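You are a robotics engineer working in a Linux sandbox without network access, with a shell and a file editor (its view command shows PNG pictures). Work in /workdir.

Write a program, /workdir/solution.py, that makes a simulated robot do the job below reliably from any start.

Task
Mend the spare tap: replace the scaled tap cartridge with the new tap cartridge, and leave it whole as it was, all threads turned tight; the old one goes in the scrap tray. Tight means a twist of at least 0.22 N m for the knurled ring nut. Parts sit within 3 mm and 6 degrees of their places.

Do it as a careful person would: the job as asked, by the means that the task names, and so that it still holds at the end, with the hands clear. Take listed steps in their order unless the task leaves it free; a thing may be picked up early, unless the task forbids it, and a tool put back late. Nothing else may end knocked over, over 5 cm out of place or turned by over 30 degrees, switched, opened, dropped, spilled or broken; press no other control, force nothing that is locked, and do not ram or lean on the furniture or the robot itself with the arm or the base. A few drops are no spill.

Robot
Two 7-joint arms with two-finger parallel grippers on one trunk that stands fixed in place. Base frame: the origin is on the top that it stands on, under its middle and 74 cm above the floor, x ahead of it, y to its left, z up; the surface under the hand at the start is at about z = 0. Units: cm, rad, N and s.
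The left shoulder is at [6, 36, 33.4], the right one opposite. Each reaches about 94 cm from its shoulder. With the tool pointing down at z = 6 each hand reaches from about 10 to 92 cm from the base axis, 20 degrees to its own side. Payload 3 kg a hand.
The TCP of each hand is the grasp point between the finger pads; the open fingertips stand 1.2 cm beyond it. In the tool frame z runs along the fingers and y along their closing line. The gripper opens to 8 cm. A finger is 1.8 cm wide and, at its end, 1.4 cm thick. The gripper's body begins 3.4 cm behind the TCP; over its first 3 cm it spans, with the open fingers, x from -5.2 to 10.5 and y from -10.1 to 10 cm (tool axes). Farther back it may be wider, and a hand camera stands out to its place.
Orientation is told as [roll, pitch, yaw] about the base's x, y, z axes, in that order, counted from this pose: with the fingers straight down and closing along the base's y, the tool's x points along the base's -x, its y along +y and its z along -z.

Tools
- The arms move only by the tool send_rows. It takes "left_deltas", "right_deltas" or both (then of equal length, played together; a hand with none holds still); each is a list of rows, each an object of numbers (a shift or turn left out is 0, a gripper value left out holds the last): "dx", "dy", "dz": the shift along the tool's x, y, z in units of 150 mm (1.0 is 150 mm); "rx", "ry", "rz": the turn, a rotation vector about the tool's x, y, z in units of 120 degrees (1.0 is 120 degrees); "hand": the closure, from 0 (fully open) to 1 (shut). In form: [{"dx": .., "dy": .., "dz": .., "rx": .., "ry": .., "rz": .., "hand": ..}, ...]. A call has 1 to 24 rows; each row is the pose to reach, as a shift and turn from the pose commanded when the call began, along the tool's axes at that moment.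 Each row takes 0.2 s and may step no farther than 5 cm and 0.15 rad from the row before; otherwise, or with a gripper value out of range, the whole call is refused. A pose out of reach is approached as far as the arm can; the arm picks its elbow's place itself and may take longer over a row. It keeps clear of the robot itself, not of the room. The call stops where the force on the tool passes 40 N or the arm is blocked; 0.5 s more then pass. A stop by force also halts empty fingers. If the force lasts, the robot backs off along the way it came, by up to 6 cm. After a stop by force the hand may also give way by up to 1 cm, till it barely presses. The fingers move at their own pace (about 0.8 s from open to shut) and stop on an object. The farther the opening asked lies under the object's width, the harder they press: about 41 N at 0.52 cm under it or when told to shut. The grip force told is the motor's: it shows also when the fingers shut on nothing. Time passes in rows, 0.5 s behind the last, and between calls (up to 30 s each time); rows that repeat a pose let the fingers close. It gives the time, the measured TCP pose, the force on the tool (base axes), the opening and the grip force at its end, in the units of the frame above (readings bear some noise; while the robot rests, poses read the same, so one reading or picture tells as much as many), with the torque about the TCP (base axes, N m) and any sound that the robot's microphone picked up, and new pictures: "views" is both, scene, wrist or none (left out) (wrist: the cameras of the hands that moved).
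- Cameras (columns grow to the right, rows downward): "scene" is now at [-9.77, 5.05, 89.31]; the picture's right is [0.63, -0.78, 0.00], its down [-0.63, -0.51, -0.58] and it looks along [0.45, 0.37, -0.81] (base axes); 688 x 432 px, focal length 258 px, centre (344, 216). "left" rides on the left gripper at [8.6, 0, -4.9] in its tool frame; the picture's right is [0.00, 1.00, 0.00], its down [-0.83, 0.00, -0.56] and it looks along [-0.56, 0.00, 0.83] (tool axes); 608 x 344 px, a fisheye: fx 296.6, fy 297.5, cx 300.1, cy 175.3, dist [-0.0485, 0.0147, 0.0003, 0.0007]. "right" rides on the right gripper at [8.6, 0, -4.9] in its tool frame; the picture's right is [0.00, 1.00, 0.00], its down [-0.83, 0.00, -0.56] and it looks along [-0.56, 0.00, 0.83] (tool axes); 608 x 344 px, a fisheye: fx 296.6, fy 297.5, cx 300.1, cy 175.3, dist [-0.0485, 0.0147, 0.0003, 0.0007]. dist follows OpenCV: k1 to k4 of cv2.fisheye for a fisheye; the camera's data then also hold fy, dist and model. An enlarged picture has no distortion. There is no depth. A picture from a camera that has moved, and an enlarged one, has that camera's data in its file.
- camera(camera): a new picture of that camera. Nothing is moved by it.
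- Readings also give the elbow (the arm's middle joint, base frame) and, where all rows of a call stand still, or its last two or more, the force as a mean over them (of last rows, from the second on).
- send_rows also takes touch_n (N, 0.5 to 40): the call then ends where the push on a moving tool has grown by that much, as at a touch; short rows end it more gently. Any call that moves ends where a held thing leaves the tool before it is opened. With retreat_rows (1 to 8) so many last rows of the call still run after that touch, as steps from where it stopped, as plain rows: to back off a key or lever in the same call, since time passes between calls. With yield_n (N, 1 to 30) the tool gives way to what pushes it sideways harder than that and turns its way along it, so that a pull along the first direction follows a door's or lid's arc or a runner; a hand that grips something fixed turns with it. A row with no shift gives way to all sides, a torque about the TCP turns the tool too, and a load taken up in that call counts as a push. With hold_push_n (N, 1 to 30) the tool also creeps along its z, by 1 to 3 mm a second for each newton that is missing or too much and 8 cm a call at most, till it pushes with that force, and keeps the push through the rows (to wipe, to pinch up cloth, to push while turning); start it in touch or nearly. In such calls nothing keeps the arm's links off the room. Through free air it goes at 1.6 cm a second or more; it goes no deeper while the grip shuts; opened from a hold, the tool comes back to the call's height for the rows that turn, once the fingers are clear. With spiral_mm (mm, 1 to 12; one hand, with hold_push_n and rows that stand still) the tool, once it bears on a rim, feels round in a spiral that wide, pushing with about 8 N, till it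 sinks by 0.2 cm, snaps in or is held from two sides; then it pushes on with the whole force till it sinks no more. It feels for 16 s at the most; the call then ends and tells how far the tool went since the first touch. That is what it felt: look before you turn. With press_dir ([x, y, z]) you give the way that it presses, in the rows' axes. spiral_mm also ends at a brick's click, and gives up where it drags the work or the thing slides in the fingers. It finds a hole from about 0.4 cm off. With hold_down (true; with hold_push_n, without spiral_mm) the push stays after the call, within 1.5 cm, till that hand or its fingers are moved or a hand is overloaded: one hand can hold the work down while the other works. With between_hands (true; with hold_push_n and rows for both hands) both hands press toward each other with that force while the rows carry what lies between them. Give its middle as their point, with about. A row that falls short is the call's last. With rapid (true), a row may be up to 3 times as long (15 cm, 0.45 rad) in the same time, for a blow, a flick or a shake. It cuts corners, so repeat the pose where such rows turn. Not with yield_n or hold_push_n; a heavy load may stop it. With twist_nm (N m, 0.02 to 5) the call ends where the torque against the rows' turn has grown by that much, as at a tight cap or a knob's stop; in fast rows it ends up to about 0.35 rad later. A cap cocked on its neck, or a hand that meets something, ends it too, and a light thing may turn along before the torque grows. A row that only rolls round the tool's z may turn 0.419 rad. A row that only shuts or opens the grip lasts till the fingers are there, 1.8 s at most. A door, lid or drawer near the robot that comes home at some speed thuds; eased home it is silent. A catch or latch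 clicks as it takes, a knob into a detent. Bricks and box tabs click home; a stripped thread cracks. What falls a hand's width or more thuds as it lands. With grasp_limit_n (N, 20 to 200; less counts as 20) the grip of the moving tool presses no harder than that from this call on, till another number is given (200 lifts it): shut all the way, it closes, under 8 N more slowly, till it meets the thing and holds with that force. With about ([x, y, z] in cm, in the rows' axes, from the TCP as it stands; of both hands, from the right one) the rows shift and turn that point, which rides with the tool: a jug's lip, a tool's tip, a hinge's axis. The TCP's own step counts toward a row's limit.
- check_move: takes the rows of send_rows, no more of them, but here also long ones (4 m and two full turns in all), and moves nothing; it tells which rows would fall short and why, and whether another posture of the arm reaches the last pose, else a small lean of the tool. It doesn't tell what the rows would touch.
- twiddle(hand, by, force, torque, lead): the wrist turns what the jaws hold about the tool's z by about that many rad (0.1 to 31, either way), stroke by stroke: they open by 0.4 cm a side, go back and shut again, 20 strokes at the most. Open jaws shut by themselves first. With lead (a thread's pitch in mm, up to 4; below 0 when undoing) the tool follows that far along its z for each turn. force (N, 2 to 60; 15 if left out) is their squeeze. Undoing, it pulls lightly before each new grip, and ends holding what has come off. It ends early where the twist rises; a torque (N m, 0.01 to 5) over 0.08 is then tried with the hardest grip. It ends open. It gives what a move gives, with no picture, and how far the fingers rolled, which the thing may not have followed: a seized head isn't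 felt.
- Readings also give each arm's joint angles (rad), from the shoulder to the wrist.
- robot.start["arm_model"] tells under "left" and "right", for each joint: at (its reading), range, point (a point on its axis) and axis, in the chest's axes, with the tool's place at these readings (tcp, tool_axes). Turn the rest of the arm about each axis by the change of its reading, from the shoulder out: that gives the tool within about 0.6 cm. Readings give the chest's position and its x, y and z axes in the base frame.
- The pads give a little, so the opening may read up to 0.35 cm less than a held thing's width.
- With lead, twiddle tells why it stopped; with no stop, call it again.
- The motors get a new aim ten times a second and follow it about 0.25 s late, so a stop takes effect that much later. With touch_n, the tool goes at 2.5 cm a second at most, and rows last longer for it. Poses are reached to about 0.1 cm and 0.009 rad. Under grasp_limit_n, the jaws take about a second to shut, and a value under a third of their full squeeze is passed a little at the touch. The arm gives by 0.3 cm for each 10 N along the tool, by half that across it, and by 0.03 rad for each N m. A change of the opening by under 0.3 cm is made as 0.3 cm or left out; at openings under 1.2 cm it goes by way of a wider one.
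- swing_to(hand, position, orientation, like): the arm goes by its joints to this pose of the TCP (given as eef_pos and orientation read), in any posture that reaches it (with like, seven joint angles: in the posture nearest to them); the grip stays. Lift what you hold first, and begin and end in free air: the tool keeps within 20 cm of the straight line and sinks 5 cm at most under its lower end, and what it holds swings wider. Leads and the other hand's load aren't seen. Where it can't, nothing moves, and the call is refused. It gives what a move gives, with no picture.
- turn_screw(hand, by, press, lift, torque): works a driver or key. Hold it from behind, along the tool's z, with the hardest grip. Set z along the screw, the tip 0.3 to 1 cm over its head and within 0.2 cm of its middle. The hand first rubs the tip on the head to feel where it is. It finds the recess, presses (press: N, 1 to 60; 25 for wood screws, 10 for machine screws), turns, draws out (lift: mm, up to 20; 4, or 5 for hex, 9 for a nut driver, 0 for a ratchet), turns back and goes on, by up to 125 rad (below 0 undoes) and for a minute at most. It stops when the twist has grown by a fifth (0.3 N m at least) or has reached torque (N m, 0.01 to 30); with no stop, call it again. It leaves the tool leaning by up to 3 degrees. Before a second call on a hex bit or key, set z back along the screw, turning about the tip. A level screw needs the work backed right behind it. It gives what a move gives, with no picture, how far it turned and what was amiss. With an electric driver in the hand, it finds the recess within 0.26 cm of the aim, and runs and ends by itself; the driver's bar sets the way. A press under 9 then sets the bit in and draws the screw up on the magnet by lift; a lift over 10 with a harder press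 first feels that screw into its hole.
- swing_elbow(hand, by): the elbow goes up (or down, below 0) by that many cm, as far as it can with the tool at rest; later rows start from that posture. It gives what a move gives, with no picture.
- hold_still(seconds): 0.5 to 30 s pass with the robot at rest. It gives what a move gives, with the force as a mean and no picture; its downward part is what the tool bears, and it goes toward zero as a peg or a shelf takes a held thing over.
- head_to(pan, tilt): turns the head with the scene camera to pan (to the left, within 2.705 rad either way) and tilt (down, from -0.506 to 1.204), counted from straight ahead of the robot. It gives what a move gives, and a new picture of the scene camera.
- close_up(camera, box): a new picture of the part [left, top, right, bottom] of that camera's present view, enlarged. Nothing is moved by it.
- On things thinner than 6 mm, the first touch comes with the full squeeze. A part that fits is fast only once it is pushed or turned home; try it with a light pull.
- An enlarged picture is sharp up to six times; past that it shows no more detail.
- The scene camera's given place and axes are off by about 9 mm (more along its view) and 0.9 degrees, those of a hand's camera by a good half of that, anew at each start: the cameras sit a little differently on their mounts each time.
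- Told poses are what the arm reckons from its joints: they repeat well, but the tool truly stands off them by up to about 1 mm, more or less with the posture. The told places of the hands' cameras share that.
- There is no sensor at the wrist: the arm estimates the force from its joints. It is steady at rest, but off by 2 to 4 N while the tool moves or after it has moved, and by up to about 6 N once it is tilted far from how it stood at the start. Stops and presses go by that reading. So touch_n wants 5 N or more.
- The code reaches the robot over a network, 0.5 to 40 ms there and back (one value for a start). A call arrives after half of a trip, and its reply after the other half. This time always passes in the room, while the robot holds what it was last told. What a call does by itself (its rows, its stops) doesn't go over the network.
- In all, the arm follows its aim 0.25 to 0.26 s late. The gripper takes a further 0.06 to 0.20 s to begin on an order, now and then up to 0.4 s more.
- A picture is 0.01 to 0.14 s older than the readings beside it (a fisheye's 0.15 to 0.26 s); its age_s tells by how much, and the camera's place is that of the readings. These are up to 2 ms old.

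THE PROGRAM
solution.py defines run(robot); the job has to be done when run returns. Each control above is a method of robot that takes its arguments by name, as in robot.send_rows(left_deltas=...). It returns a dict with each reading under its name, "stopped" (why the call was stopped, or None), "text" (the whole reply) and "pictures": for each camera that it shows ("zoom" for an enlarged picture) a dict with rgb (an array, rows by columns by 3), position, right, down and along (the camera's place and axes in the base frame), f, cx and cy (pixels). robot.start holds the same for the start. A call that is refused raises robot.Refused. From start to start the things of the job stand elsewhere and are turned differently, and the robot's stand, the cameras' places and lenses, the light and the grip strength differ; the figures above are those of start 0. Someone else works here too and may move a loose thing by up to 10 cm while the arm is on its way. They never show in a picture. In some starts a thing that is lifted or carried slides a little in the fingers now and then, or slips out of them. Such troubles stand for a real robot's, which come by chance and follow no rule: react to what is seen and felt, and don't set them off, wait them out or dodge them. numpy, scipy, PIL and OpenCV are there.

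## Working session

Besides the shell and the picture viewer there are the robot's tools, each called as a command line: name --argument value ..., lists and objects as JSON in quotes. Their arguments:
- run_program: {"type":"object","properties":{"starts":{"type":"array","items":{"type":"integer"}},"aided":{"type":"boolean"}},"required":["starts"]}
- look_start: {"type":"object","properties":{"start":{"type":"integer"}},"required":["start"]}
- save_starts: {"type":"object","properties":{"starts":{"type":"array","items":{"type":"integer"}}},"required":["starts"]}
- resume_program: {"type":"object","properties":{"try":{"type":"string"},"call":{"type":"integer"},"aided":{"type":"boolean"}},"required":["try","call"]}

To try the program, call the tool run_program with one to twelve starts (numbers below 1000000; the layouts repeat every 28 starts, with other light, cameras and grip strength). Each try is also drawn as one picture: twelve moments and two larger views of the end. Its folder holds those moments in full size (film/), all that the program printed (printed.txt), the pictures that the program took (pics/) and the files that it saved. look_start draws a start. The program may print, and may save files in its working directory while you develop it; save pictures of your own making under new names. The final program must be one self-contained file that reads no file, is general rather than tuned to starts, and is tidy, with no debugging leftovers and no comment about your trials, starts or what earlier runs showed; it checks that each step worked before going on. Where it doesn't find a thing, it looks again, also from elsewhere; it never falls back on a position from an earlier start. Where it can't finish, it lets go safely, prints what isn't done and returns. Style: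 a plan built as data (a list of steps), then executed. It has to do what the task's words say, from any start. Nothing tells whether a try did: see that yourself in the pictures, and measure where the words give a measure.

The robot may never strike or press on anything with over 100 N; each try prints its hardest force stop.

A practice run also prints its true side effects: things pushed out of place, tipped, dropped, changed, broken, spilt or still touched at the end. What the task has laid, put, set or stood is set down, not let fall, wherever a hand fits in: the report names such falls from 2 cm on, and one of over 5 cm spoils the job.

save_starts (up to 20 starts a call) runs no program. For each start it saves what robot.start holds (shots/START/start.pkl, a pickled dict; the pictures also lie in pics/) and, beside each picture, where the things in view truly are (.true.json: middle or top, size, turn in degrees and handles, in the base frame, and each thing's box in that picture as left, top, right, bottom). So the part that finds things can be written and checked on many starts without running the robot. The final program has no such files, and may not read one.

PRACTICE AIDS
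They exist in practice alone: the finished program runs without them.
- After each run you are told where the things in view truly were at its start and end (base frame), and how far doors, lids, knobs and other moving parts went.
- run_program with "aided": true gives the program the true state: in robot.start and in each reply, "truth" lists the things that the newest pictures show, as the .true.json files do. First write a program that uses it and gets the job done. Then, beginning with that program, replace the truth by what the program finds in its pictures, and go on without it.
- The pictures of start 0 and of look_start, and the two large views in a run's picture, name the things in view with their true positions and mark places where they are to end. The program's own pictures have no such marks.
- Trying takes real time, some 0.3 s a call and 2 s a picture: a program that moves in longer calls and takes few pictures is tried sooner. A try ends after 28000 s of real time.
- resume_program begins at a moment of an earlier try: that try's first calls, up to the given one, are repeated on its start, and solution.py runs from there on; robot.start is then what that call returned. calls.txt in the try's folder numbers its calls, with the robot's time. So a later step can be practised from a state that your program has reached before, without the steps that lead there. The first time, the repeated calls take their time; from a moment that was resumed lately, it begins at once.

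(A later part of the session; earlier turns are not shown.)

```bash
cd /workdir && cat src/f_find.py && sed -n 1,330p src/g_job.py
```

```text
# ---------------------------------------------------------------- finding things

SEEN = 0.17         # the least score of a fit that is believed


class Plan:
    """A square level patch, sampled in cells: what a picture shows there."""

    def __init__(self, centre, reach, cell):
        self.centre, self.ticks = np.array(centre, float), span(reach, cell)
        self.cell = self.ticks[1] - self.ticks[0]
        self.points = (grid(self.ticks, self.ticks, [0]) + centre).reshape(len(self.ticks), -1, 3)

    def of(self, view, image):
        return sample(image, view.project(self.points))

    def peaks(self, values, apart, count):
        """The highest local maxima, as (value, point)."""
        top = np.argwhere((values >= cv2.dilate(values, disc(apart / self.cell))) & (values > 0))
        top = sorted(map(tuple, top), key=lambda cell: -values[cell])[:count]
        return [(values[cell], self.points[cell]) for cell in top]


def find_dots(view, centre, reach):
    """Where the handle's red and blue dot lie on a level patch, or None."""
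    plan = Plan(centre, reach, 0.03)
    red, green, blue = np.moveaxis(plan.of(view, view.shade), 2, 0)
    ring = disc(15) - np.pad(disc(12), 3)
    spots = []
    for tint in (red - green, blue - red):
        tint = blur(tint, 1.0)
        spots.append([])
        for strength, point in plan.peaks(blur(tint, 2.0) - cv2.dilate(tint, ring) - 0.05, 0.4, 8):
            off = norm(plan.points - point, axis=2)
            edge = (np.median(tint[off < 0.13]) + np.median(tint[(off > 0.35) & (off < 0.45)])) / 2
            spots[-1].append((strength, plan.points[(off < 0.4) & (tint > edge)].mean(0)))
    pairs = [(a * b, one, other) for a, one in spots[0] for b, other in spots[1] if abs(norm(one - other) - 1) < 0.2]
    best = max(pairs, key=lambda pair: pair[0], default=(0,))
    return np.array(best[1:]) if best[0] > 0.02 else None


def pose_from_dots(red, blue):
    across = blue - red
    return pose((red + blue) / 2 - [0, 0, DOTS[0, 2]], np.arctan2(-across[0], across[1]))


def solve_mount(sightings, points):
    """The camera's offset from its told place, from level points seen in several views.

    sightings: (view, pixels of the points); points: a first guess, with the right heights.
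    Gives the offset, the points and the misfit in cm.
    """
    def unpack(values):
        return nudge(values[:6]), np.c_[values[6:].reshape(-1, 2), points[:, 2]]

    def misses(values):
        mount, places = unpack(values)
        errors = [values[:6] / [0.6, 0.6, 0.9, 0.009, 0.009, 0.009]]
        for view, pixels in sightings:
            view.frame = view.told @ mount
            errors.append((view.project(places) - pixels).ravel() / view.scale_at(places[0]) / 0.012)
        return np.concatenate(errors)

    best = least_squares(misses, np.r_[np.zeros(6), points[:, :2].ravel()]).x
    return (*unpack(best), 0.012 * np.sqrt(np.mean(misses(best)[6:] ** 2)))


def relief(views):
    """Points on whatever stands on the table, from the agreement of the first view with two close to it."""
    first = views[0]
    ahead = first.frame[:3, 2]
    plan, wide = (Plan(first.eye - ahead * first.eye[2] / ahead[2], reach, 0.25) for reach in (38, 48))
    layers = [np.dstack([wide.of(view, view.detail), wide.of(view, view.clear)]) for view in views]
    heights, scores = np.arange(-1.2, 24, 0.4), []
    for height in heights:
        cuts = []
        for view, layer in zip(views, layers):
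            near, grow = 1 - height / first.eye[2], view.eye[2] / (view.eye[2] - height)
            corner = view.eye + (first.eye + (plan.points[0, 0] - first.eye) * near - view.eye) * grow
            row, column, _ = (corner - wide.points[0, 0]) / wide.cell
            warp = np.array([[near * grow, 0, column], [0, near * grow, row]])
            cuts.append(cv2.warpAffine(layer, warp, plan.points.shape[:2], flags=cv2.WARP_INVERSE_MAP + 1))
        power = [blur(cut[..., 0] ** 2, 3) + 1e-4 for cut in cuts]
        scores.append(np.min([blur(cuts[i][..., 0] * cuts[i - 1][..., 0], 3) / np.sqrt(power[i] * power[i - 1])
                              * cuts[i][..., 1] for i in range(len(cuts))], 0))
    scores = np.array(scores)
    height, best = heights[scores.argmax(0)].astype(np.float32), scores.max(0)
    rival = np.where(np.abs(heights[:, None, None] - height) > 2.1, scores, 0).max(0)
    sure = (best > 0.75) & (best > rival + 0.06) & (height > 1.3) & (np.abs(cuts[0][..., 0]) > 0.025)
    sure &= np.abs(cv2.medianBlur(height, 5) - height) < 0.7
    points = first.eye + (plan.points[sure] - first.eye) * (1 - height[sure, None] / first.eye[2])
    close, around = (cKDTree(points).query_ball_point(points, radius, return_length=True) for radius in (1, 3))
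    return points[(close > 8) & (around > 4 * points[:, 2])]


def scan(views, shape, turn, plan, width):
    """For each cell of a plan, how well the views show a shape that is turned so and shifted there."""
    places = plan.points.reshape(-1, 3)
    scores = np.zeros(len(places))
    for view in views:
        tiles = np.round((places - plan.centre) @ [1, 1j, 0] / (0.3 * norm(view.eye - plan.centre)))
        for tile in np.unique(tiles):
            here = places[tiles == tile]
            frame = pose(here.mean(0)) @ turn
            points, tangents = shape.outline(view, frame, 70)
            if len(points):
                field = view.edges(max(round(width * view.scale_at(place_of(frame))), 1))
                pixels = view.project(carry(turn, points) + here[:, None])
                agree = response(field, pixels, trace(view, frame, points, tangents)[1])
                scores[tiles == tile] += agree.sum(1) / (len(points) + 10)
    return (scores / len(views)).reshape(plan.points.shape[:2])


def find_tray(views, centre, reach):
    """The pose of the red tray, or None."""
    plan = Plan(centre * [1, 1, 0] + [0, 0, 1.4], reach + 9, 0.25)
    votes = [plan.of(view, (np.clip((redness(view.shade) - 0.2) * 5, 0, 1) - 0.4) * view.clear) for view in views]
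    votes = np.sum(votes, 0) / np.maximum(np.sum([plan.of(view, view.clear) for view in views], 0), 1)
    window, best = Plan((0, 0, 0), 10, 0.25).points, (0.2, None)
    for yaw in np.arange(0, PI, 0.05):
        beside = Block(pose(yaw=yaw), TRAY_HALF, 0, 0).beside(window)
        kernel = np.float32(beside < 0) - np.float32((beside >= 0) & (beside < 1.2))
        for score, point in plan.peaks(cv2.filter2D(votes, -1, kernel / np.sum(beside < 0)), 5, 1):
            best = max(best, (score, pose(point * [1, 1, 0], yaw)), key=lambda pair: pair[0])
    return best[1]


def find_turn(views, part, frame):
    """The yaw of a standing part at which its key or lever shows best."""
    marks = Group([(Shape(boxes=[(at, half) for at, _, half in part.shape.boxes]), np.eye(4))], [(part.round, frame)])

    def evidence(turned):
        total = 0
        for view in views:
            field = view.edges(max(round(0.1 * view.scale_at(place_of(frame))), 1))
            total += np.sum(response(field, *trace(view, turned, *marks.outline(view, turned))) - 0.12)
        return total

    return max((frame @ pose(yaw=yaw) for yaw in np.arange(0, 2 * PI, 0.09)), key=evidence)


def colour_match(views, part, points):
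    """From 0.1 to 1: how well the colour round the points is that of the part."""
    if part.tint is None:
        return np.ones(points.shape[:-1])
    found = []
    for view in views:
        scale = view.scale_at(points.reshape(-1, 3).mean(0))
        near = cv2.dilate(blur(part.tint(view.tints), max(0.1 * scale, 1)), np.ones((int(3 * scale),) * 2, np.uint8))
        found.append(sample(near, view.project(points)))
    return np.clip((np.sort(found, 0)[len(found) // 2:].mean(0) - 0.25) / 0.45, 0.1, 1)


def fit_part(views, part, frame, freedom, screens, turn=True):
    """A part's pose from a rough guess, as (score, pose). With turn, its turn about its own axis is found anew."""
    def fit(shape, start):
        return refine(views, Group([(shape, np.eye(4))], screens), start, freedom, pose(carry(start, part.middle)))

    if part.keyed and turn:
        frame, score = fit(part.round, frame)
        frame = find_turn(views, part, frame) if score > 0.12 else frame
    frame, score = fit(part.shape, frame)
    return score * colour_match(views, part, carry(frame, [part.middle]))[0] ** 0.5, frame


def guess_part(views, room, part, centre, reach, rests):
    """Rough poses at which a part may rest near a point, the likeliest first."""
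    plan = Plan(centre * [1, 1, 0], reach, 0.3)
    plan.points[..., 2] = room.ground(plan.points)
    middles = plan.points + 1.5 * UP
    vacant = np.min([thing.distance(middles) for thing in room.obstacles(part, tray=False)], 0) > 0.9
    weight = colour_match(views, part, middles) * vacant
    guesses = [(score, pose(place) @ rest) for rest in rests
               for score, place in plan.peaks(scan(views, part.round, rest, plan, 0.18) * weight, 2, 3)]
    return [frame for _, frame in sorted(guesses, key=lambda guess: -guess[0])]


def best_fit(fits):
    """The pose with the best score, or None if that is too poor to be believed."""
    return max([(SEEN, None), *fits], key=lambda fit: fit[0])[1]


# ---------------------------------------------------------------- what is known of the table

class Room:
    def __init__(self, hands):
        self.tap = self.tray = self.plan = self.bare = None
        self.mounted = [OLD, NUT, DOME, HANDLE]
        self.loose = {}                                 # the poses of the parts that are about on the table
        self.lost = {}                                  # where parts that have to be searched for were last
        self.fixtures = [Block(pose((*hand.shoulder, 0)), (0, 0), 9.0, 30.0) for hand in hands]
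        self.fixtures.append(Block(pose((-5, 0, 0)), (0, 0), 10.0, 30.0))           # the head's post

    def places(self):
        return {**{part: self.tap @ part.seat for part in self.mounted}, **self.loose}

    def solids(self, without=None):
        """The (shape, pose) of all that may hide a part."""
        return ([(shape, self.tap) for shape in (BODY, BASE, SPOUT)]
                + [(part.shape, frame) for part, frame in self.places().items() if part is not without])

    def stack(self):
        """The top of the tap, as it stands now."""
        return Group([(BODY, np.eye(4))] + [(part.shape, part.seat) for part in self.mounted], [(SPOUT, self.tap)])

    def obstacles(self, without=None, tray=True):
        tap = [Block(self.tap, BASE_HALF, 0, 2.1), Block(self.tap, (1.1, 6.8), 0, 0.9),
               Block(self.tap, (0, 0), 2.4, 11.2), Block(self.tap @ pose((7, 0, 0)), (6.7, 0), 1.15, 9.9)]
        parts = [Heap(carry(frame, part.points), 0.1) for part, frame in self.places().items() if part is not without]
        if tray and self.tray is not None:
            parts += [Block(self.tray @ pose((*side * axis * TRAY_HALF, 0)), (1 - axis) * TRAY_HALF, 0.3, 2.3)
                      for axis in np.eye(2) for side in (1, -1)]
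        return tap + self.fixtures + parts

    def in_tray(self, points, margin=0.0):
        return self.tray is not None and Block(self.tray, TRAY_HALF, 0, 0).beside(points) < -margin

    def ground(self, points):
        """The height of what a part would rest on."""
        return np.where(Block(self.tap, BASE_HALF, 0, 0).beside(points) < 0, 2.0, TRAY_FLOOR * self.in_tray(points))

    def chart(self, triples):
        """Note what else stands about, and where the table is bare."""
        points = np.concatenate([relief(triple) for triple in triples])
        known = np.any([(thing.beside(points) < 2.0) & (points[:, 2] < thing.top + 3) for thing in self.obstacles()], 0)
        if not known.all():
            self.fixtures.append(Heap(points[~known], 0.3))
        self.plan = Plan(place_of(self.tap), 36, 0.5)
        busy = [self.plan.of(view, blur(np.abs(view.detail), 1.5)) + 1 - self.plan.of(view, view.clear)
                for triple in triples for view in triple]
        bare = (np.min(busy, 0) < 0.018) & np.logical_not(self.in_tray(self.plan.points))
        self.bare = cv2.distanceTransform(np.uint8(bare), cv2.DIST_L2, 5) * self.plan.cell

    def way(self, hand, goal):
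        """The lowest way to a goal that keeps the hand and its load clear of everything."""
        obstacles, points = self.obstacles(), hand.points()
        start, end = place_of(hand.aim)[2], place_of(goal)[2]
        for level in np.arange(min(start, end), 46, 1.5):
            up, over = raised(hand.aim, max(level - start, 0)), raised(goal, max(level - end, 0))
            poses = [up] + hand.route([over], 2.0, 0.2, start=up)
            if all(clearance(obstacles, carry(frame, points)) > 1.8 for frame in poses):
                break
        return [frame for frame, rise in ((up, level - start), (over, level - end)) if rise > 0] + [goal]


# ---------------------------------------------------------------- getting about

class Mover:
    REST = {'left': pose((30, 66, 50)), 'right': pose((50, -10, 42), 0.4)}
    TUCKED = (0.42, -0.97, -0.78, 2.12, -0.63, 1.78, -0.3)      # the left arm, with its shoulder out of the way
    HOVER = 8.0

    def __init__(self, robot):
        self.link = Link(robot)
        self.hands = self.right, self.left = Hand(self.link, 'right'), Hand(self.link, 'left')
        self.room = Room(self.hands)
        self.setbacks = 0                               # in the present step
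        self.dice = np.random.default_rng(0)

    def other(self, hand):
        return self.left if hand is self.right else self.right

    def ranked(self, options):
        """Options (cost, ...) with the cheapest first; after a setback the order is shaken, to try something else."""
        return sorted(options, key=lambda option: option[0] + self.dice.normal(0, 0.3 * self.setbacks))

    def can_go(self, hand, *goals):
        return hand.suits(*goals) and hand.reaches(*self.room.way(hand, goals[0]), *goals[1:])

    def travel(self, hand, goal):
        hand.raise_elbow()
        hand.move(*self.room.way(hand, goal))

    def withdraw(self, hand):
        rest = self.REST[hand.side]
        if apart(hand.aim, rest) > 1:
            self.travel(hand, rest)
            if hand is self.left:
                hand.swing(rest, self.TUCKED)

    def vantages(self, hand, point, distance):
        """Move the hand's camera to one place after another from which it looks at a point."""
        taken = []
        while True:
            obstacles, options = self.room.obstacles(), []
            for yaw, pitch in grid(ALL_ROUND, (0.0, 0.3)):
                goal = pose(point, yaw) @ pitched(pitch)
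                goal = goal @ pose(-place_of(hand.CAMERA) - distance * hand.CAMERA[:3, 2])
                fresh = all(abs(wrap(yaw - other)) > 1.2 for other in taken)
                if fresh and hand.suits(goal) and clearance(obstacles, carry(goal, hand.points())) > 2:
                    options.append((0.3 * hand.turn_to(goal) + abs(pitch - 0.2), goal))
            goal = next((goal for _, goal in self.ranked(options)[:10] if self.can_go(hand, goal)), None)
            if goal is None:
                return
            self.travel(hand, goal)
            taken.append(yaw_of(goal))
            yield goal


# ---------------------------------------------------------------- looking

class Looker(Mover):
    def survey(self):
        """Find the tap, the tray, the new cartridge and all that is in the way."""
        room, hand = self.room, self.right
        for each in self.hands:
            each.open()
            each.play(each.route([raised(each.aim, max(43 - place_of(each.aim)[2], 0))]))
        self.left.swing(self.REST['left'], self.TUCKED)
        triples = [self.overview(24, 7, 0, 0.3)]
        for station in ((24, 27, 0, 0.3), (33, 20, 0.5, 0.5), (20, 18, 0, 0.1)):
            triples.append(self.overview(*station))
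            if self.find_tap(triples[-2][:2] + triples[-1]):
                break
        else:
            raise Setback('the tap was not found')
        self.calibrate_on_dots()
        triples.append(self.overview(32, 44, 4.1, 0.55))
        views = [view for triple in triples for view in triple]
        for view in views:
            view.frame = view.told @ hand.mount
        room.tray = find_tray(views, place_of(room.tap), 35)
        found = best_fit(fit_part(views[::2], NEW, guess, RESTING, room.solids())
                         for guess in guess_part(views[::2], room, NEW, place_of(room.tap), 36, NEW.rests[:1]))
        if found is not None:
            room.loose[NEW] = found
        room.chart(triples)
        if room.tray is None:
            self.search_tray(hand, place_of(room.tap), 35)
        if found is None:
            room.lost[NEW] = place_of(room.tap)
            self.search(NEW)

    def overview(self, x, y, yaw, pitch):
        """Three views from high up, a few cm apart."""
        hand, views = self.right, []
        for dx, dy in ((0, -6.5), (5, -3), (0, 0)):
            eye = pose((x + dx, y + dy, 46), yaw) @ pitched(pitch)
            hand.raise_elbow()
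            hand.move(eye @ pose(-place_of(hand.CAMERA)))
            views.append(hand.view())
        return views[::-1]

    def find_tap(self, views):
        plan = Plan((36, 22, 0), 28, 0.5)
        column = Shape([(0, 2), (2.35, 2), (2.35, 13), (1.9, 13.4)] + [(radius, 13.4 + z) for radius, z in HUB])
        for _, foot in plan.peaks(scan(views, column, np.eye(4), plan, 0.3), 3, 5):
            top = foot + carry(HANDLE.seat, DOTS.mean(0))
            dots = find_dots(self.right.zoom(top, 6), top, 3)
            if dots is not None:
                self.room.tap = pose_from_dots(*dots) @ inv(HANDLE.seat)
                return True
        return False

    def calibrate_on_dots(self):
        """Learn how the right camera sits, from the handle's dots seen from several sides."""
        room, hand = self.room, self.right
        dots = carry(room.tap @ HANDLE.seat, DOTS)
        top, views, sightings = dots.mean(0), [], []
        for aside, height, yaw in ((0, 12, 0), (-3, 5, 0), (0, 6, PI / 2), (-3, 5, PI), (0, 12, PI),
                                   (0, 8, 2.4), (-3, 12, PI / 2), (0, 8, 0.8), (0, 8, -0.5)):
            hand.move(pose(top + [0, aside, height], yaw))
            views.append(hand.zoom(top, 0.7 * height))
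            seen = find_dots(views[-1], top, 3)
            if seen is not None:
                sightings.append((views[-1], views[-1].project(seen)))
            if len(sightings) == 5:
                break
        hand.mount, dots, misfit = solve_mount(sightings, dots)
        if len(sightings) < 4 or misfit > 0.05:
            raise Setback("the handle's dots were not seen well from all sides")
        hand.calibrated = True
        for view in views:
            view.frame = view.told @ hand.mount
        room.tap = pose_from_dots(*dots) @ inv(HANDLE.seat)
        whole = Group([(BASE, np.eye(4)), (BODY, np.eye(4)), (DOME.shape, DOME.seat)],
                      [(SPOUT, room.tap), (HANDLE.shape, room.tap @ HANDLE.seat)])
        room.tap = refine(views, whole, room.tap, (0.3, 0.3, 0, 0, 0, 0.05))[0]
        hand.move(pose(top + 13 * UP, yaw_of(hand.aim)))

    def calibrate_on_tap(self, hand):
        """Learn how a camera sits, from its view of the tap, whose place is known."""
        room = self.room
        whole = Group(room.stack().members + [(BASE, np.eye(4))], [(SPOUT, room.tap)])
        for _ in self.vantages(hand, carry(room.tap, 9 * UP), 23):
            view = hand.zoom(carry(room.tap, 9 * UP), 9)
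            plan = Plan(place_of(room.tap), 2, 0.2)
            foot = plan.points.reshape(-1, 3)[scan([view], whole, pose(yaw=yaw_of(room.tap)), plan, 0.2).argmax()]
            seen, score = refine([view], whole, pose(foot, yaw_of(room.tap)), (0.6, 0.6, 0.9, 0.009, 0.009, 0.009),
                                 view.frame, reach=0.45)
            if score > SEEN:
                hand.mount, hand.calibrated = inv(view.told) @ room.tap @ inv(seen) @ view.frame, True
                return
        raise Setback(f'the {hand.side} camera did not find the tap')

    def engage(self, hand):
        """Give the table to one hand."""
        self.withdraw(self.other(hand))
        if not hand.calibrated:
            self.calibrate_on_tap(hand)

    def sight_tap(self, hand):
        """Renew the tap's axis from where the hand is."""
        room = self.room
        view = hand.zoom(carry(room.tap, 13 * UP), 3.8)
        frame, score = refine([view], room.stack(), room.tap, (0.15, 0.15, 0, 0, 0, 0), reach=0.15)
        if score > SEEN and apart(frame, room.tap) < 0.3:
            room.tap = frame

    def sight_part(self, hand, part):
        """The pose of a loose part, seen from where the hand is; None if it is no longer near its place."""
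        room, known = self.room, self.room.loose[part]
        middle = carry(known, part.middle)
        views, solids = [hand.zoom(middle, 6.5 if part.keyed else 4.5)], room.solids(part)
        rest = pose(-middle * [1, 1, 0] - room.ground(middle) * UP) @ known
        fits = [fit_part(views, part, guess, RESTING, solids) for guess in guess_part(views, room, part, middle, 2.5, [rest])]
        return best_fit(fits + [fit_part(views, part, known, RESTING, solids, turn=False)])

    def locate(self, hand, part):
        """Renew a loose part's pose, by a search if need be."""
        room, frame = self.room, self.sight_part(hand, part)
        if frame is None:
            room.lost[part] = place_of(room.loose.pop(part))
            self.search(part)
        else:
            room.loose[part] = frame

    def search(self, part):
        """Look for a lost part from several sides, near its last place at first and then farther off."""
        room, hand = self.room, self.right
        self.engage(hand)
        for shift in ((0, 0), (-14, 0), (0, -18), (0, 18), (-14, -18), (-14, 18), (14, 0)):
            centre = room.lost[part] * [1, 1, 0] + [*shift, 0]
            views = [hand.zoom(centre + 4 * UP, 17) for _ in islice(self.vantages(hand, centre + 4 * UP, 31), 3)]
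            frame = self.find_fallen(views, part, centre) if len(views) > 1 else None
            if frame is not None:
                room.loose[part] = frame
                del room.lost[part]
                return
        raise Failure(f'the {part.name} was not found')

    def find_fallen(self, views, part, centre):
        """A part may stand, lie, be upside down, or have dropped onto the tap."""
        room = self.room
        guesses = guess_part(views, room, part, centre, 13, part.rests)[:10]
        if part is not OLD or NEW not in room.mounted:
            guesses += [raised(room.tap, height) for height in np.arange(part.seat[2, 3], TAP_TOP + 0.4, 0.7)]
        frame = best_fit(fit_part(views, part, guess, FALLEN, room.solids(part)) for guess in guesses)
        if frame is not None and tilt_of(frame) < 0.12 and abs(frame[2, 3] - room.ground(place_of(frame))) < 0.35:
            frame = pose((*place_of(frame)[:2], room.ground(place_of(frame))), yaw_of(frame))
        return frame

    def search_tray(self, hand, centre, reach):
        views = []
        for _ in self.vantages(hand, centre * [1, 1, 0], 32):
            views.append(hand.view())
            tray = find_tray(views, centre, reach)
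            if tray is not None:
                self.room.tray = tray
                return
        raise Failure('the scrap tray was not found')

    def sight_load(self, hand):
        """Renew the pose of a part in the fingers, where it may have slid."""
        part, frame = hand.part, hand.pose
        view = hand.zoom(carry(frame @ hand.load, UP * part.height / 2), 4.2)
        view.screens = view.screens[:1]
        freedom, fits = (0.3, 0.1, 0.3, 0.01, 0.05, 0.02 * part.keyed), []
        for x, z, pitch in sorted(grid([0, -0.6, 0.6], [0, -0.6, -1.2], [0, -0.2, 0.2]), key=norm):
            start = frame @ pose((x, 0, z), lean=(0, pitch)) @ hand.load
            fits.append(refine([view], part.shape, start, freedom, frame)[::-1])
            if fits[-1][0] > 0.3:
                break
        if best_fit(fits) is None:
            raise Misheld(f'the {part.name} does not sit in the fingers as it should')
        hand.load = inv(frame) @ best_fit(fits)


# ---------------------------------------------------------------- picking up and setting down

class Handler(Looker):
    MEETING = np.array([36.0, 10.0, 38.0])              # where one hand passes a part to the other

    def choose_grasp(self, hand, part, square):
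        """The best grasp within the hand's reach, or None. A square one is fit for mounting."""
        room, options = self.room, []
        frame, obstacles = room.places()[part], room.fixtures if part in room.mounted else room.obstacles(part)
        for grasp in part.square_grasps() if square else part.grasps(frame[2, :3], span(0.75, 0.25)):
            goal, points = frame @ grasp.frame, hand_points(grasp.width + 1.6)
            if tilt_of(goal) > 0.8 or not hand.suits(goal) or carry(goal, points)[:, 2].min() < 0.2 + room.ground(place_of(goal)):
                continue
            if square and part.keyed and not hand.suits(room.tap @ part.seat @ grasp.frame):
                continue
            space = min(clearance(obstacles, carry(backed(goal, by), points)) for by in (0, 2, 4))
            if space > 0.3:
                options.append((grasp.cost + 0.15 * hand.turn_to(goal) - min(space, 2), grasp))
        useful = (grasp for _, grasp in self.ranked(options) if part.stands_with(grasp) or any(part.partners(grasp)))
        for grasp in islice(useful, 12):
            goal = frame @ grasp.frame
            if self.can_go(hand, backed(goal, self.HOVER), goal, raised(goal, 5)):
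                return grasp
        return None

    def approach(self, hand, part, square):
        """Hover over a part, following it if it is moved. Gives the grasp, or None if this hand has none."""
        room = self.room
        for _ in range(4):
            grasp, frame = self.choose_grasp(hand, part, square), room.places()[part]
            if grasp is None:
                return None
```

```bash
cd /workdir && sed -n 330,760p src/g_job.py; cat dev/hook.py
```

```text
                return None
            self.travel(hand, backed(frame @ grasp.frame, self.HOVER))
            there = hand.aim
            if part in room.mounted:
                self.sight_tap(hand)
            else:
                self.locate(hand, part)
            change = inv(frame) @ room.places()[part]
            if hand.aim is there and norm(place_of(change)) < 0.5 and tilt_of(change) < 0.15:
                if not part.keyed:
                    return grasp._replace(frame=pose(yaw=-yaw_of(change)) @ grasp.frame)
                if abs(yaw_of(change)) < 0.15:
                    return grasp
        raise Setback(f'the {part.name} does not stay in one place')

    def pick(self, hand, part, square):
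        """Grip a part and lift it. False if this hand has no grasp for it."""
        room = self.room
        self.engage(hand)
        grasp = self.approach(hand, part, square)
        if grasp is None:
            return False
        frame = room.places()[part]
        goal = frame @ grasp.frame
        hand.width = grasp.width
        hand.open(grasp.width + 1.6)
        hand.settle(backed(goal, self.HOVER))
        hand.move(backed(goal, 1.0), step=1.0, touch_n=9)
        hand.settle(backed(goal, 1.0))
        if part in room.loose:
            seen = self.sight_part(hand, part)
            if seen is None or apart(seen, frame) > 0.6:
                raise Setback(f'the {part.name} has been moved')
        hand.move(goal, step=0.3, touch_n=9)
        hand.shut()
        if not hand.grips():
            raise Setback(f'the fingers missed the {part.name}')
        if part in room.mounted:
            self.lift_off(hand, part)
        else:
            del room.loose[part]
            hand.part, hand.load = part, inv(hand.pose) @ frame
            hand.move(raised(hand.aim, 2.0), step=1.0, touch_n=20)
        return True

    def lift_off(self, hand, part):
        """Draw a gripped part off the tap."""
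        room = self.room
        rise = self.unscrew(hand) if part is NUT else 0.0
        hand.part, hand.load = part, pose(-UP * part.grips[0].height, yaw_of(inv(hand.aim) @ room.tap @ part.seat))
        if hand.feel(raised(hand.aim, 0.8), 32, 0.2):
            hand.part = None
            raise Setback(f'the {part.name} does not come off')
        room.mounted.remove(part)
        hand.move(raised(hand.aim, part.entry - rise), step=1.0, touch_n=20)

    def regrip_nut(self, hand, rise, wrist, force):
        """Open, turn the wrist back to this angle and take the nut again, square on the tap's axis."""
        hand.open(hand.width + 1.4)
        hand.roll(hand.sense * (wrist - hand.wrist))
        hand.settle(pose(carry(self.room.tap @ NUT.seat, UP * (NUT.grips[0].height + rise)), yaw_of(hand.aim)))
        hand.shut(force)
        if not hand.grips():
            raise Setback('the fingers missed the ring nut')

    def unscrew(self, hand):
        """Turn the nut until a light pull lifts it; gives how high it then is over its seat."""
        low, high = hand.stroke
        rise = 0.0
        for _ in range(9):
            self.regrip_nut(hand, rise, high, 200)
            start = hand.aim
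            if rise > THREAD - 0.01:
                if not hand.feel(raised(start, 0.7), 12, 0.15):
                    return rise + 0.7
                hand.move(start)
            gain = min(PITCH * (high - low) / (2 * PI), THREAD - rise)
            if hand.roll(high - low, gain)['short']:
                raise Setback('the ring nut does not turn')
            rise += gain
        raise Setback('the ring nut does not come off')

    def hold(self, hand, part):
        """Get a part square into one hand; if it is ill placed for that, first stand it in a better place."""
        room = self.room
        for _ in range(3):
            if part in room.lost:
                self.search(part)
            holder = next((each for each in self.hands if each.part is part), None)
            if holder is None and self.pick(hand, part, True):
                return
            if holder is None and part in room.loose:
                if tilt_of(room.loose[part]) > 0.3 and not self.left.calibrated:
                    self.engage(self.left)
                holder = next((each for each in self.hands if self.pick(each, part, False)), None)
            if holder is None:
                raise Setback(f'no hand can get at the {part.name}')
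            self.set_aside(holder, hand)
        raise Setback(f'the {part.name} could not be taken squarely')

    def choose_meeting(self, giver, taker):
        """The giver's pose and the taker's grasp for passing a part, with the hands leaning toward each other."""
        options = []
        for grasp in giver.part.partners(giver.grasp):
            other = giver.load @ grasp.frame
            across = Rotation.align_vectors([(0, taker.sense, 0)], [other[:3, 2] - UP])[0].as_matrix()
            for roll in ALL_ROUND:
                frame = pose(self.MEETING)
                frame[:3, :3] = rotation([0, roll, 0]) @ across
                goals = {giver: frame, taker: frame @ other}
                if all(tilt_of(goal) < 1.65 and hand.suits(goal) for hand, goal in goals.items()):
                    strain = sum(2 * tilt_of(goal) - min(hand.wrist_room(goal), 2) for hand, goal in goals.items())
                    options.append((0.5 * grasp.cost + strain, goals, grasp))
        for _, goals, grasp in self.ranked(options)[:12]:
            if all(hand.reaches(*self.room.way(hand, self.standby(hand, goal)), backed(goal, self.HOVER), goal)
                   for hand, goal in goals.items()):
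                return goals[giver], grasp
        raise Misheld(f'the {giver.part.name} cannot be passed to the other hand')

    def standby(self, hand, goal):
        return pose(self.MEETING + [0, 20 * hand.sense, 0], yaw_of(goal))

    def hand_over(self, giver):
        """Turn a fallen part upright by passing it to the other hand, which is given back."""
        part, taker = giver.part, self.other(giver)
        meeting, grasp = self.choose_meeting(giver, taker)
        self.travel(giver, self.standby(giver, meeting))
        taker.open(grasp.width + 1.4)
        self.travel(taker, self.standby(taker, meeting @ giver.load @ grasp.frame))
        giver.move(meeting)
        giver.settle(meeting)
        self.sight_load(giver)
        goal = giver.pose @ giver.load @ grasp.frame
        taker.move(backed(goal, self.HOVER))
        taker.settle(backed(goal, self.HOVER))
        taker.move(goal, step=0.5, touch_n=10)
        taker.width = grasp.width
        taker.shut(20)
        if not taker.grips():
            raise Setback(f'the {taker.side} fingers missed the {part.name}')
        giver.open(giver.gap + 1.4)
        taker.part, taker.load = part, inv(grasp.frame)
        taker.shut()
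        for hand in (giver, taker):
            hand.move(backed(hand.aim, self.HOVER), step=1.0)
            hand.move(self.standby(hand, hand.aim))
        self.withdraw(giver)
        self.sight_load(taker)
        return taker

    def choose_spot(self, hand, taker):
        """A pose on the bare table for the held part, with room all round, where the taker reaches it."""
        room, part = self.room, hand.part
        obstacles = room.obstacles() + [Block(room.tray, (0, 0), 3.0, 8.8)]
        cells, bare = room.plan.points[::3, ::3].reshape(-1, 3), room.bare[::3, ::3].ravel()
        handy = (bare > 2.2) & (cells[:, 0] > 12.5) & (cells[:, 0] < place_of(room.tap)[0] + 5)
        cells, bare = cells[handy], bare[handy]
        free = np.min([thing.beside(cells) - (5 if thing.top > 5 else 0) for thing in obstacles], 0)
        stretch = np.array([[each.stretch(pose(cell)) for each in (hand, taker)] for cell in cells])
        costs = (0.12 * norm(cells - place_of(room.tap), axis=1) - 0.8 * np.minimum(free, 6) - np.minimum(bare, 3.5)
                 + 40 * np.maximum(np.abs(stretch - 0.68) - 0.2, 0).max(1) + 0.4 * np.maximum(16 - cells[:, 0], 0))
        points, checks = hand.points(2.0), 0
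        for _, cell in self.ranked(zip(costs, cells))[:200]:
            options = []
            for yaw in ALL_ROUND:
                spot = pose(cell, yaw)
                goal = spot @ inv(hand.load)
                if hand.suits(goal) and hand.wrist_room(goal) > 0.7:
                    foot = min(thing.beside(carry(spot, part.points)).min() for thing in obstacles)
                    space = min(clearance(obstacles, carry(goal, points)), foot)
                    if space > 1.2:
                        options.append((0.25 * hand.turn_to(goal) - space - 0.2 * min(foot, 6), spot, goal))
            for _, spot, goal in self.ranked(options)[:2]:
                if self.can_go(hand, raised(goal, 3), goal, backed(goal, self.HOVER)):
                    return spot
                checks += 1
            if checks > 24:
                break
        raise Setback(f'there is no room for the {part.name}')

    def set_down(self, hand, spot):
        """Lower the held part until it stands, let go, and see where it is."""
        part = hand.part
        self.sight_load(hand)
        goal = spot @ inv(hand.load)
        hand.move(raised(goal, 0.6), step=1.0, touch_n=8)
        for _ in range(2):
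            touched = hand.feel(raised(goal, -0.6), 6, 0.12)
            over = place_of(hand.pose)[2] - place_of(goal)[2]
            if over < 0.3:
                break
        if not touched or over > 0.45:
            raise Setback(f'the {part.name} did not come to stand')
        self.room.loose[part] = pose((*place_of(hand.pose @ hand.load)[:2], place_of(spot)[2]), yaw_of(spot))
        hand.open(hand.gap + 2.0)
        hand.move(backed(hand.aim, self.HOVER), step=2.0)
        self.locate(hand, part)

    def set_aside(self, hand, taker):
        self.sight_load(hand)
        if not hand.part.stands_with(hand.grasp):
            hand = self.hand_over(hand)
        spot = self.choose_spot(hand, taker)
        self.travel(hand, raised(spot @ inv(hand.load), 3))
        self.set_down(hand, spot)

    def let_go(self, hand):
        """Lower whatever the hand holds onto the bare table, however it lies in the fingers."""
        part = hand.part
        hand.load = pose(-UP * part.height)
        spot = self.choose_spot(hand, self.right)
        self.travel(hand, raised(spot @ inv(hand.load), 3))
        hand.feel(raised(hand.aim, 1.0 - place_of(hand.aim)[2]), 6, 0.2)
        self.room.lost[part] = place_of(spot)
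        hand.open(hand.gap + 2.0)
        hand.move(raised(hand.aim, 10), step=2.0)


# ---------------------------------------------------------------- the job

class Job(Handler):
    def take_off(self, part):
        if part in self.room.mounted:
            self.hold(self.right, part)
        for hand in self.hands:
            if hand.part:
                self.set_aside(hand, self.right)
        if part in self.room.lost:
            self.search(part)
        if apart(self.room.loose[part], self.room.tap) < 8 or tilt_of(self.room.loose[part]) > 0.1:
            self.hold(self.right, part)
            self.set_aside(self.right, self.right)

    def scrap(self, part):
        room = self.room
        for hand in self.hands:
            self.hold(hand, part)
            self.sight_load(hand)
            spot = self.reach_tray(hand)
            if spot is not None:
                self.set_down(hand, spot)
                if room.in_tray(carry(room.loose[part], part.middle), 1.5):
                    return
        raise Setback(f'the {part.name} is not in the tray')

    def choose_tray_spot(self, hand):
        room, options = self.room, []
        obstacles, points = room.obstacles(), hand.points(2.0)
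        for x, y, yaw in grid(span(3.4, 1.7), span(1.7, 1.7), ALL_ROUND):
            spot = room.tray @ pose((x, y, TRAY_FLOOR), yaw)
            goal = spot @ inv(hand.load)
            if hand.suits(goal):
                space = clearance(obstacles, carry(goal, points))
                if space > 0.6:
                    options.append((0.3 * np.hypot(x, 2 * y) + 0.15 * hand.turn_to(goal) - min(space, 2), spot, goal))
        return next((spot for _, spot, goal in self.ranked(options)[:16]
                     if self.can_go(hand, raised(goal, 4), goal, backed(goal, self.HOVER))), None)

    def reach_tray(self, hand):
        """Carry the held part to a spot over the tray, wherever that now is. None if the hand cannot get there."""
        room = self.room
        for _ in range(4):
            spot, before = self.choose_tray_spot(hand), room.tray
            if spot is None:
                return None
            self.travel(hand, raised(spot @ inv(hand.load), 4))
            tray = find_tray([hand.view()], place_of(before), 12)
            if tray is not None and apart(tray, before) < 0.8:
                return spot
            self.search_tray(hand, place_of(before), 14)
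        raise Setback('the tray does not stay in one place')

    def mount(self, part):
        room, hand = self.room, self.right
        self.hold(hand, part)
        self.sight_load(hand)
        seat = raised(part.seat, THREAD if part is NUT else 0)
        if not part.keyed:
            wrist = hand.stroke[0] if part is NUT else np.clip(hand.wrist, -2.5, 1)
            seat = seat @ pose(yaw=hand.sense * (wrist - hand.wrist_at(room.tap @ seat @ inv(hand.load))))
        entry = part.seat[2, 3] + part.entry - seat[2, 3]
        self.travel(hand, raised(room.tap @ seat @ inv(hand.load), entry + 2.0))
        self.sight_load(hand)
        self.sight_tap(hand)
        goal = room.tap @ seat @ inv(hand.load)
        hand.move(raised(goal, entry + 0.4), step=1.0)
        hand.settle(raised(goal, entry + 0.4))
        self.link.heard = ''
        self.insert(hand, goal)
        if part is DOME:
            self.snap_home(hand)
        if part is NUT:
            self.screw_home(hand)
        else:
            room.mounted.append(part)
        hand.open(hand.width + 2.0)
        hand.move(raised(hand.aim, 7.0), step=2.0)
        self.check_seat(hand, part)

    def insert(self, hand, goal):
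        """Lower a part into its place; where it catches, feel round for the way in."""
        for _ in range(3):
            hand.feel(raised(goal, -0.4), 6, 0.25)
            if place_of(hand.pose)[2] - place_of(goal)[2] > 0.3:
                hand.press(8, spiral_mm=3)
            if place_of(hand.pose)[2] - place_of(goal)[2] < 0.3:
                return
            goal = pose((*place_of(hand.pose)[:2], place_of(goal)[2]), yaw_of(goal), lean_of(goal))
        raise Setback(f'the {hand.part.name} does not go into its place')

    def snap_home(self, hand):
        for force, options in ((22, {}), (30, {}), (30, {'spiral_mm': 1.5})):
            hand.press(force, **options)
            if 'snap' in self.link.heard:
                return
        raise Setback(f'the {hand.part.name} does not snap on')

    def screw_home(self, hand):
        """Start the nut under a light push, run it down, and tighten it."""
        low, high = hand.stroke
        turned = high - hand.wrist
        hand.roll(-turned, step=0.3, hold_push_n=6)
        self.room.mounted.append(NUT)
        for _ in range(9):
            rise = max(THREAD - PITCH * turned / (2 * PI), 0)
            self.regrip_nut(hand, rise, low, 27)
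            stiff = hand.roll(low - high, -min(PITCH * (high - low) / (2 * PI), rise), twist_nm=0.35)['stopped']
            turned += hand.wrist - low
            if (stiff and turned > 15 or turned > 22) and self.tighten(hand) > TIGHT:
                return
        raise Setback('the ring nut does not come tight')

    def tighten(self, hand):
        """Turn on in small steps, in which the pads slip over a tight nut's knurl. Gives the twist that it bore."""
        self.regrip_nut(hand, 0, -2.0, 32)
        twists, gaps = [hand.read('wrist_torque')[2]], []
        for _ in range(10):
            hand.roll(-0.08)
            twists.append(hand.read('wrist_torque')[2])
            gaps.append(hand.gap)
        hand.open(hand.width + 2.0)
        idle = (twists[0] + hand.read('wrist_torque')[2]) / 2
        return np.sort(twists)[-3:].mean() - idle if np.ptp(gaps) > 0.05 else 0.0

    def check_seat(self, hand, part):
        """See that a part sits level and at its height on the tap."""
        room = self.room
        seat = room.tap @ part.seat
        view = hand.zoom(carry(seat, UP * (part.height - 1.5)), 4.0)
        frame, score = refine([view], part.among(room.solids(part)), seat, part.limit((0.02, 0.02, 0.3, 0.03, 0.03, 0.05)))
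        off = inv(seat) @ frame
        if score < SEEN or norm(place_of(off)) > 0.28 or tilt_of(off) > 0.08 or abs(yaw_of(off)) > 0.08:
            raise Setback(f'the {part.name} is not on its seat')

    def clear_away(self):
        for hand in self.hands:
            self.withdraw(hand)

    def come_free(self, misheld):
        """After a setback: back off, and take note of a part that fell or has to be put down."""
        for hand in sorted(self.hands, key=lambda each: each.part is not None):
            self.link.call('hold_still', seconds=1.0)
            hand.aim = hand.pose
            if hand.part and hand.gap < 0.25:
                self.room.lost[hand.part] = place_of(hand.pose)
                hand.part = None
            if hand.part is None:
                hand.open(min(max(hand.gap, hand.width + 1.4), 8))
            else:
                misheld, hand.width = misheld or not hand.grips(), hand.gap
            if place_of(hand.aim)[2] < 24 or tilt_of(hand.aim) > 0.6:
                hand.feel(backed(hand.aim, 6), 25, 1.0)
            if hand.part and misheld:
                self.let_go(hand)

    def attempt(self, step):
        trouble = None
        for self.setbacks in range(6):
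            try:
                if trouble:
                    self.come_free(isinstance(trouble, Misheld))
                return step.action(self, *step.parts)
            except Setback as setback:
                print(f'{step.title}: {setback}')
                trouble = setback
        raise Failure('it went wrong too often')

    def give_up(self):
        """Leave nothing in the fingers, and the hands clear."""
        for action in (lambda: self.come_free(True), self.clear_away):
            with suppress(Setback):
                if self.room.bare is not None:
                    action()


Step = namedtuple('Step', 'title action parts', defaults=[()])

PLAN = [
    Step('look the table over', Job.survey),
    Step('take the handle off', Job.take_off, [HANDLE]),
    Step('take the dome cover off', Job.take_off, [DOME]),
    Step('unscrew the ring nut', Job.take_off, [NUT]),
    Step('put the scaled cartridge in the scrap tray', Job.scrap, [OLD]),
    Step('put the new cartridge in', Job.mount, [NEW]),
    Step('screw the ring nut on tight', Job.mount, [NUT]),
    Step('press the dome cover on', Job.mount, [DOME]),
    Step('put the handle on', Job.mount, [HANDLE]),
    Step('take the hands away', Job.clear_away),
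]


def run(robot):
    job = Job(robot)
    for number, step in enumerate(PLAN):
        try:
            job.attempt(step)
        except Failure as failure:
            job.give_up()
            print(f'Stopped: {failure}. Not done: ' + '; '.join(rest.title for rest in PLAN[number:]))
            return
    print('The tap is mended.')


# ======== development hooks
import pickle, hashlib, traceback, time, functools
LOG, EV, T0, STACK, CUR = [], [], time.time(), [], {}
np.set_printoptions(precision=2, suppress=True, linewidth=200)
_call = Link.call
def _logged(self, name, **a):
    r = _call(self, name, **a)
    rec = {k: v for k, v in r.items() if k != 'pictures'}
    rec['pictures'] = {k: dict({a_: b for a_, b in p.items() if a_ != 'rgb'}, md5=hashlib.md5(np.ascontiguousarray(p['rgb']).tobytes()).hexdigest()) for k, p in (r.get('pictures') or {}).items()}
    LOG.append(dict(n=len(LOG) + 1, name=name, args=a, tag='/'.join(STACK), reply=rec, real=time.time() - T0, state=_state()))
    return r
Link.call = _logged
def _state():
    j = CUR.get('job')
    if j is None or not hasattr(j, 'room'): return None
    return dict(tap=j.room.tap, tray=j.room.tray, loose={p.name: f for p, f in j.room.loose.items()}, mounted=[p.name for p in j.room.mounted], lost={p.name: f for p, f in j.room.lost.items()},
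                hands={h.side: dict(aim=h.aim, pose=h.pose, gap=h.gap, mount=h.mount, cast=h.cast, part=h.part and h.part.name, load=h.load) for h in j.hands})
def _wrap(name):
    f = getattr(Job, name)
    @functools.wraps(f)
    def g(self, *a, **k):
        CUR['job'] = self; STACK.append(name + ''.join(':' + (x.name if isinstance(x, Part) else x.side) for x in a if isinstance(x, (Part, Hand)))); n0 = len(LOG); f0 = len(FITS); t = time.process_time(); err = None
        res = None
        try:
            res = f(self, *a, **k); return res
        except Exception as e: err = repr(e); raise
        finally:
            EV.append(dict(name=STACK[-1], path='/'.join(STACK), n0=n0, n=len(LOG), cpu=time.process_time() - t, err=err, state=_state(), clock=self.right.link.reading['clock'], res=res if isinstance(res, (float, bool, np.ndarray)) else None, fits=FITS[f0:])); STACK.pop()
    setattr(Job, name, g)
FITS = []
_refine = refine
def refine(*a, **k):
    r = _refine(*a, **k); FITS.append(round(float(r[1]), 2)); return r
for _n in [n for c in Job.__mro__[:-1] for n, f in vars(c).items() if callable(f) and n not in ('__init__', 'ranked', 'can_go', 'vantages', 'other', 'standby', 'attempt')]: _wrap(_n)
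PLAN = [s._replace(action=getattr(Job, s.action.__name__)) for s in PLAN]
_run = run
def run(robot):
    try: _run(robot)
    except Exception: print(traceback.format_exc()[-600:])
    print('real', round(time.time() - T0))
    pickle.dump(LOG, open('log.pkl', 'wb')); pickle.dump(EV, open('ev.pkl', 'wb'))
    j = CUR['job']; pickle.dump(dict(bare=j.room.bare, pts=j.room.fixtures[-1].tree.data if len(j.room.fixtures) > 3 else None), open('room.pkl', 'wb'))
```

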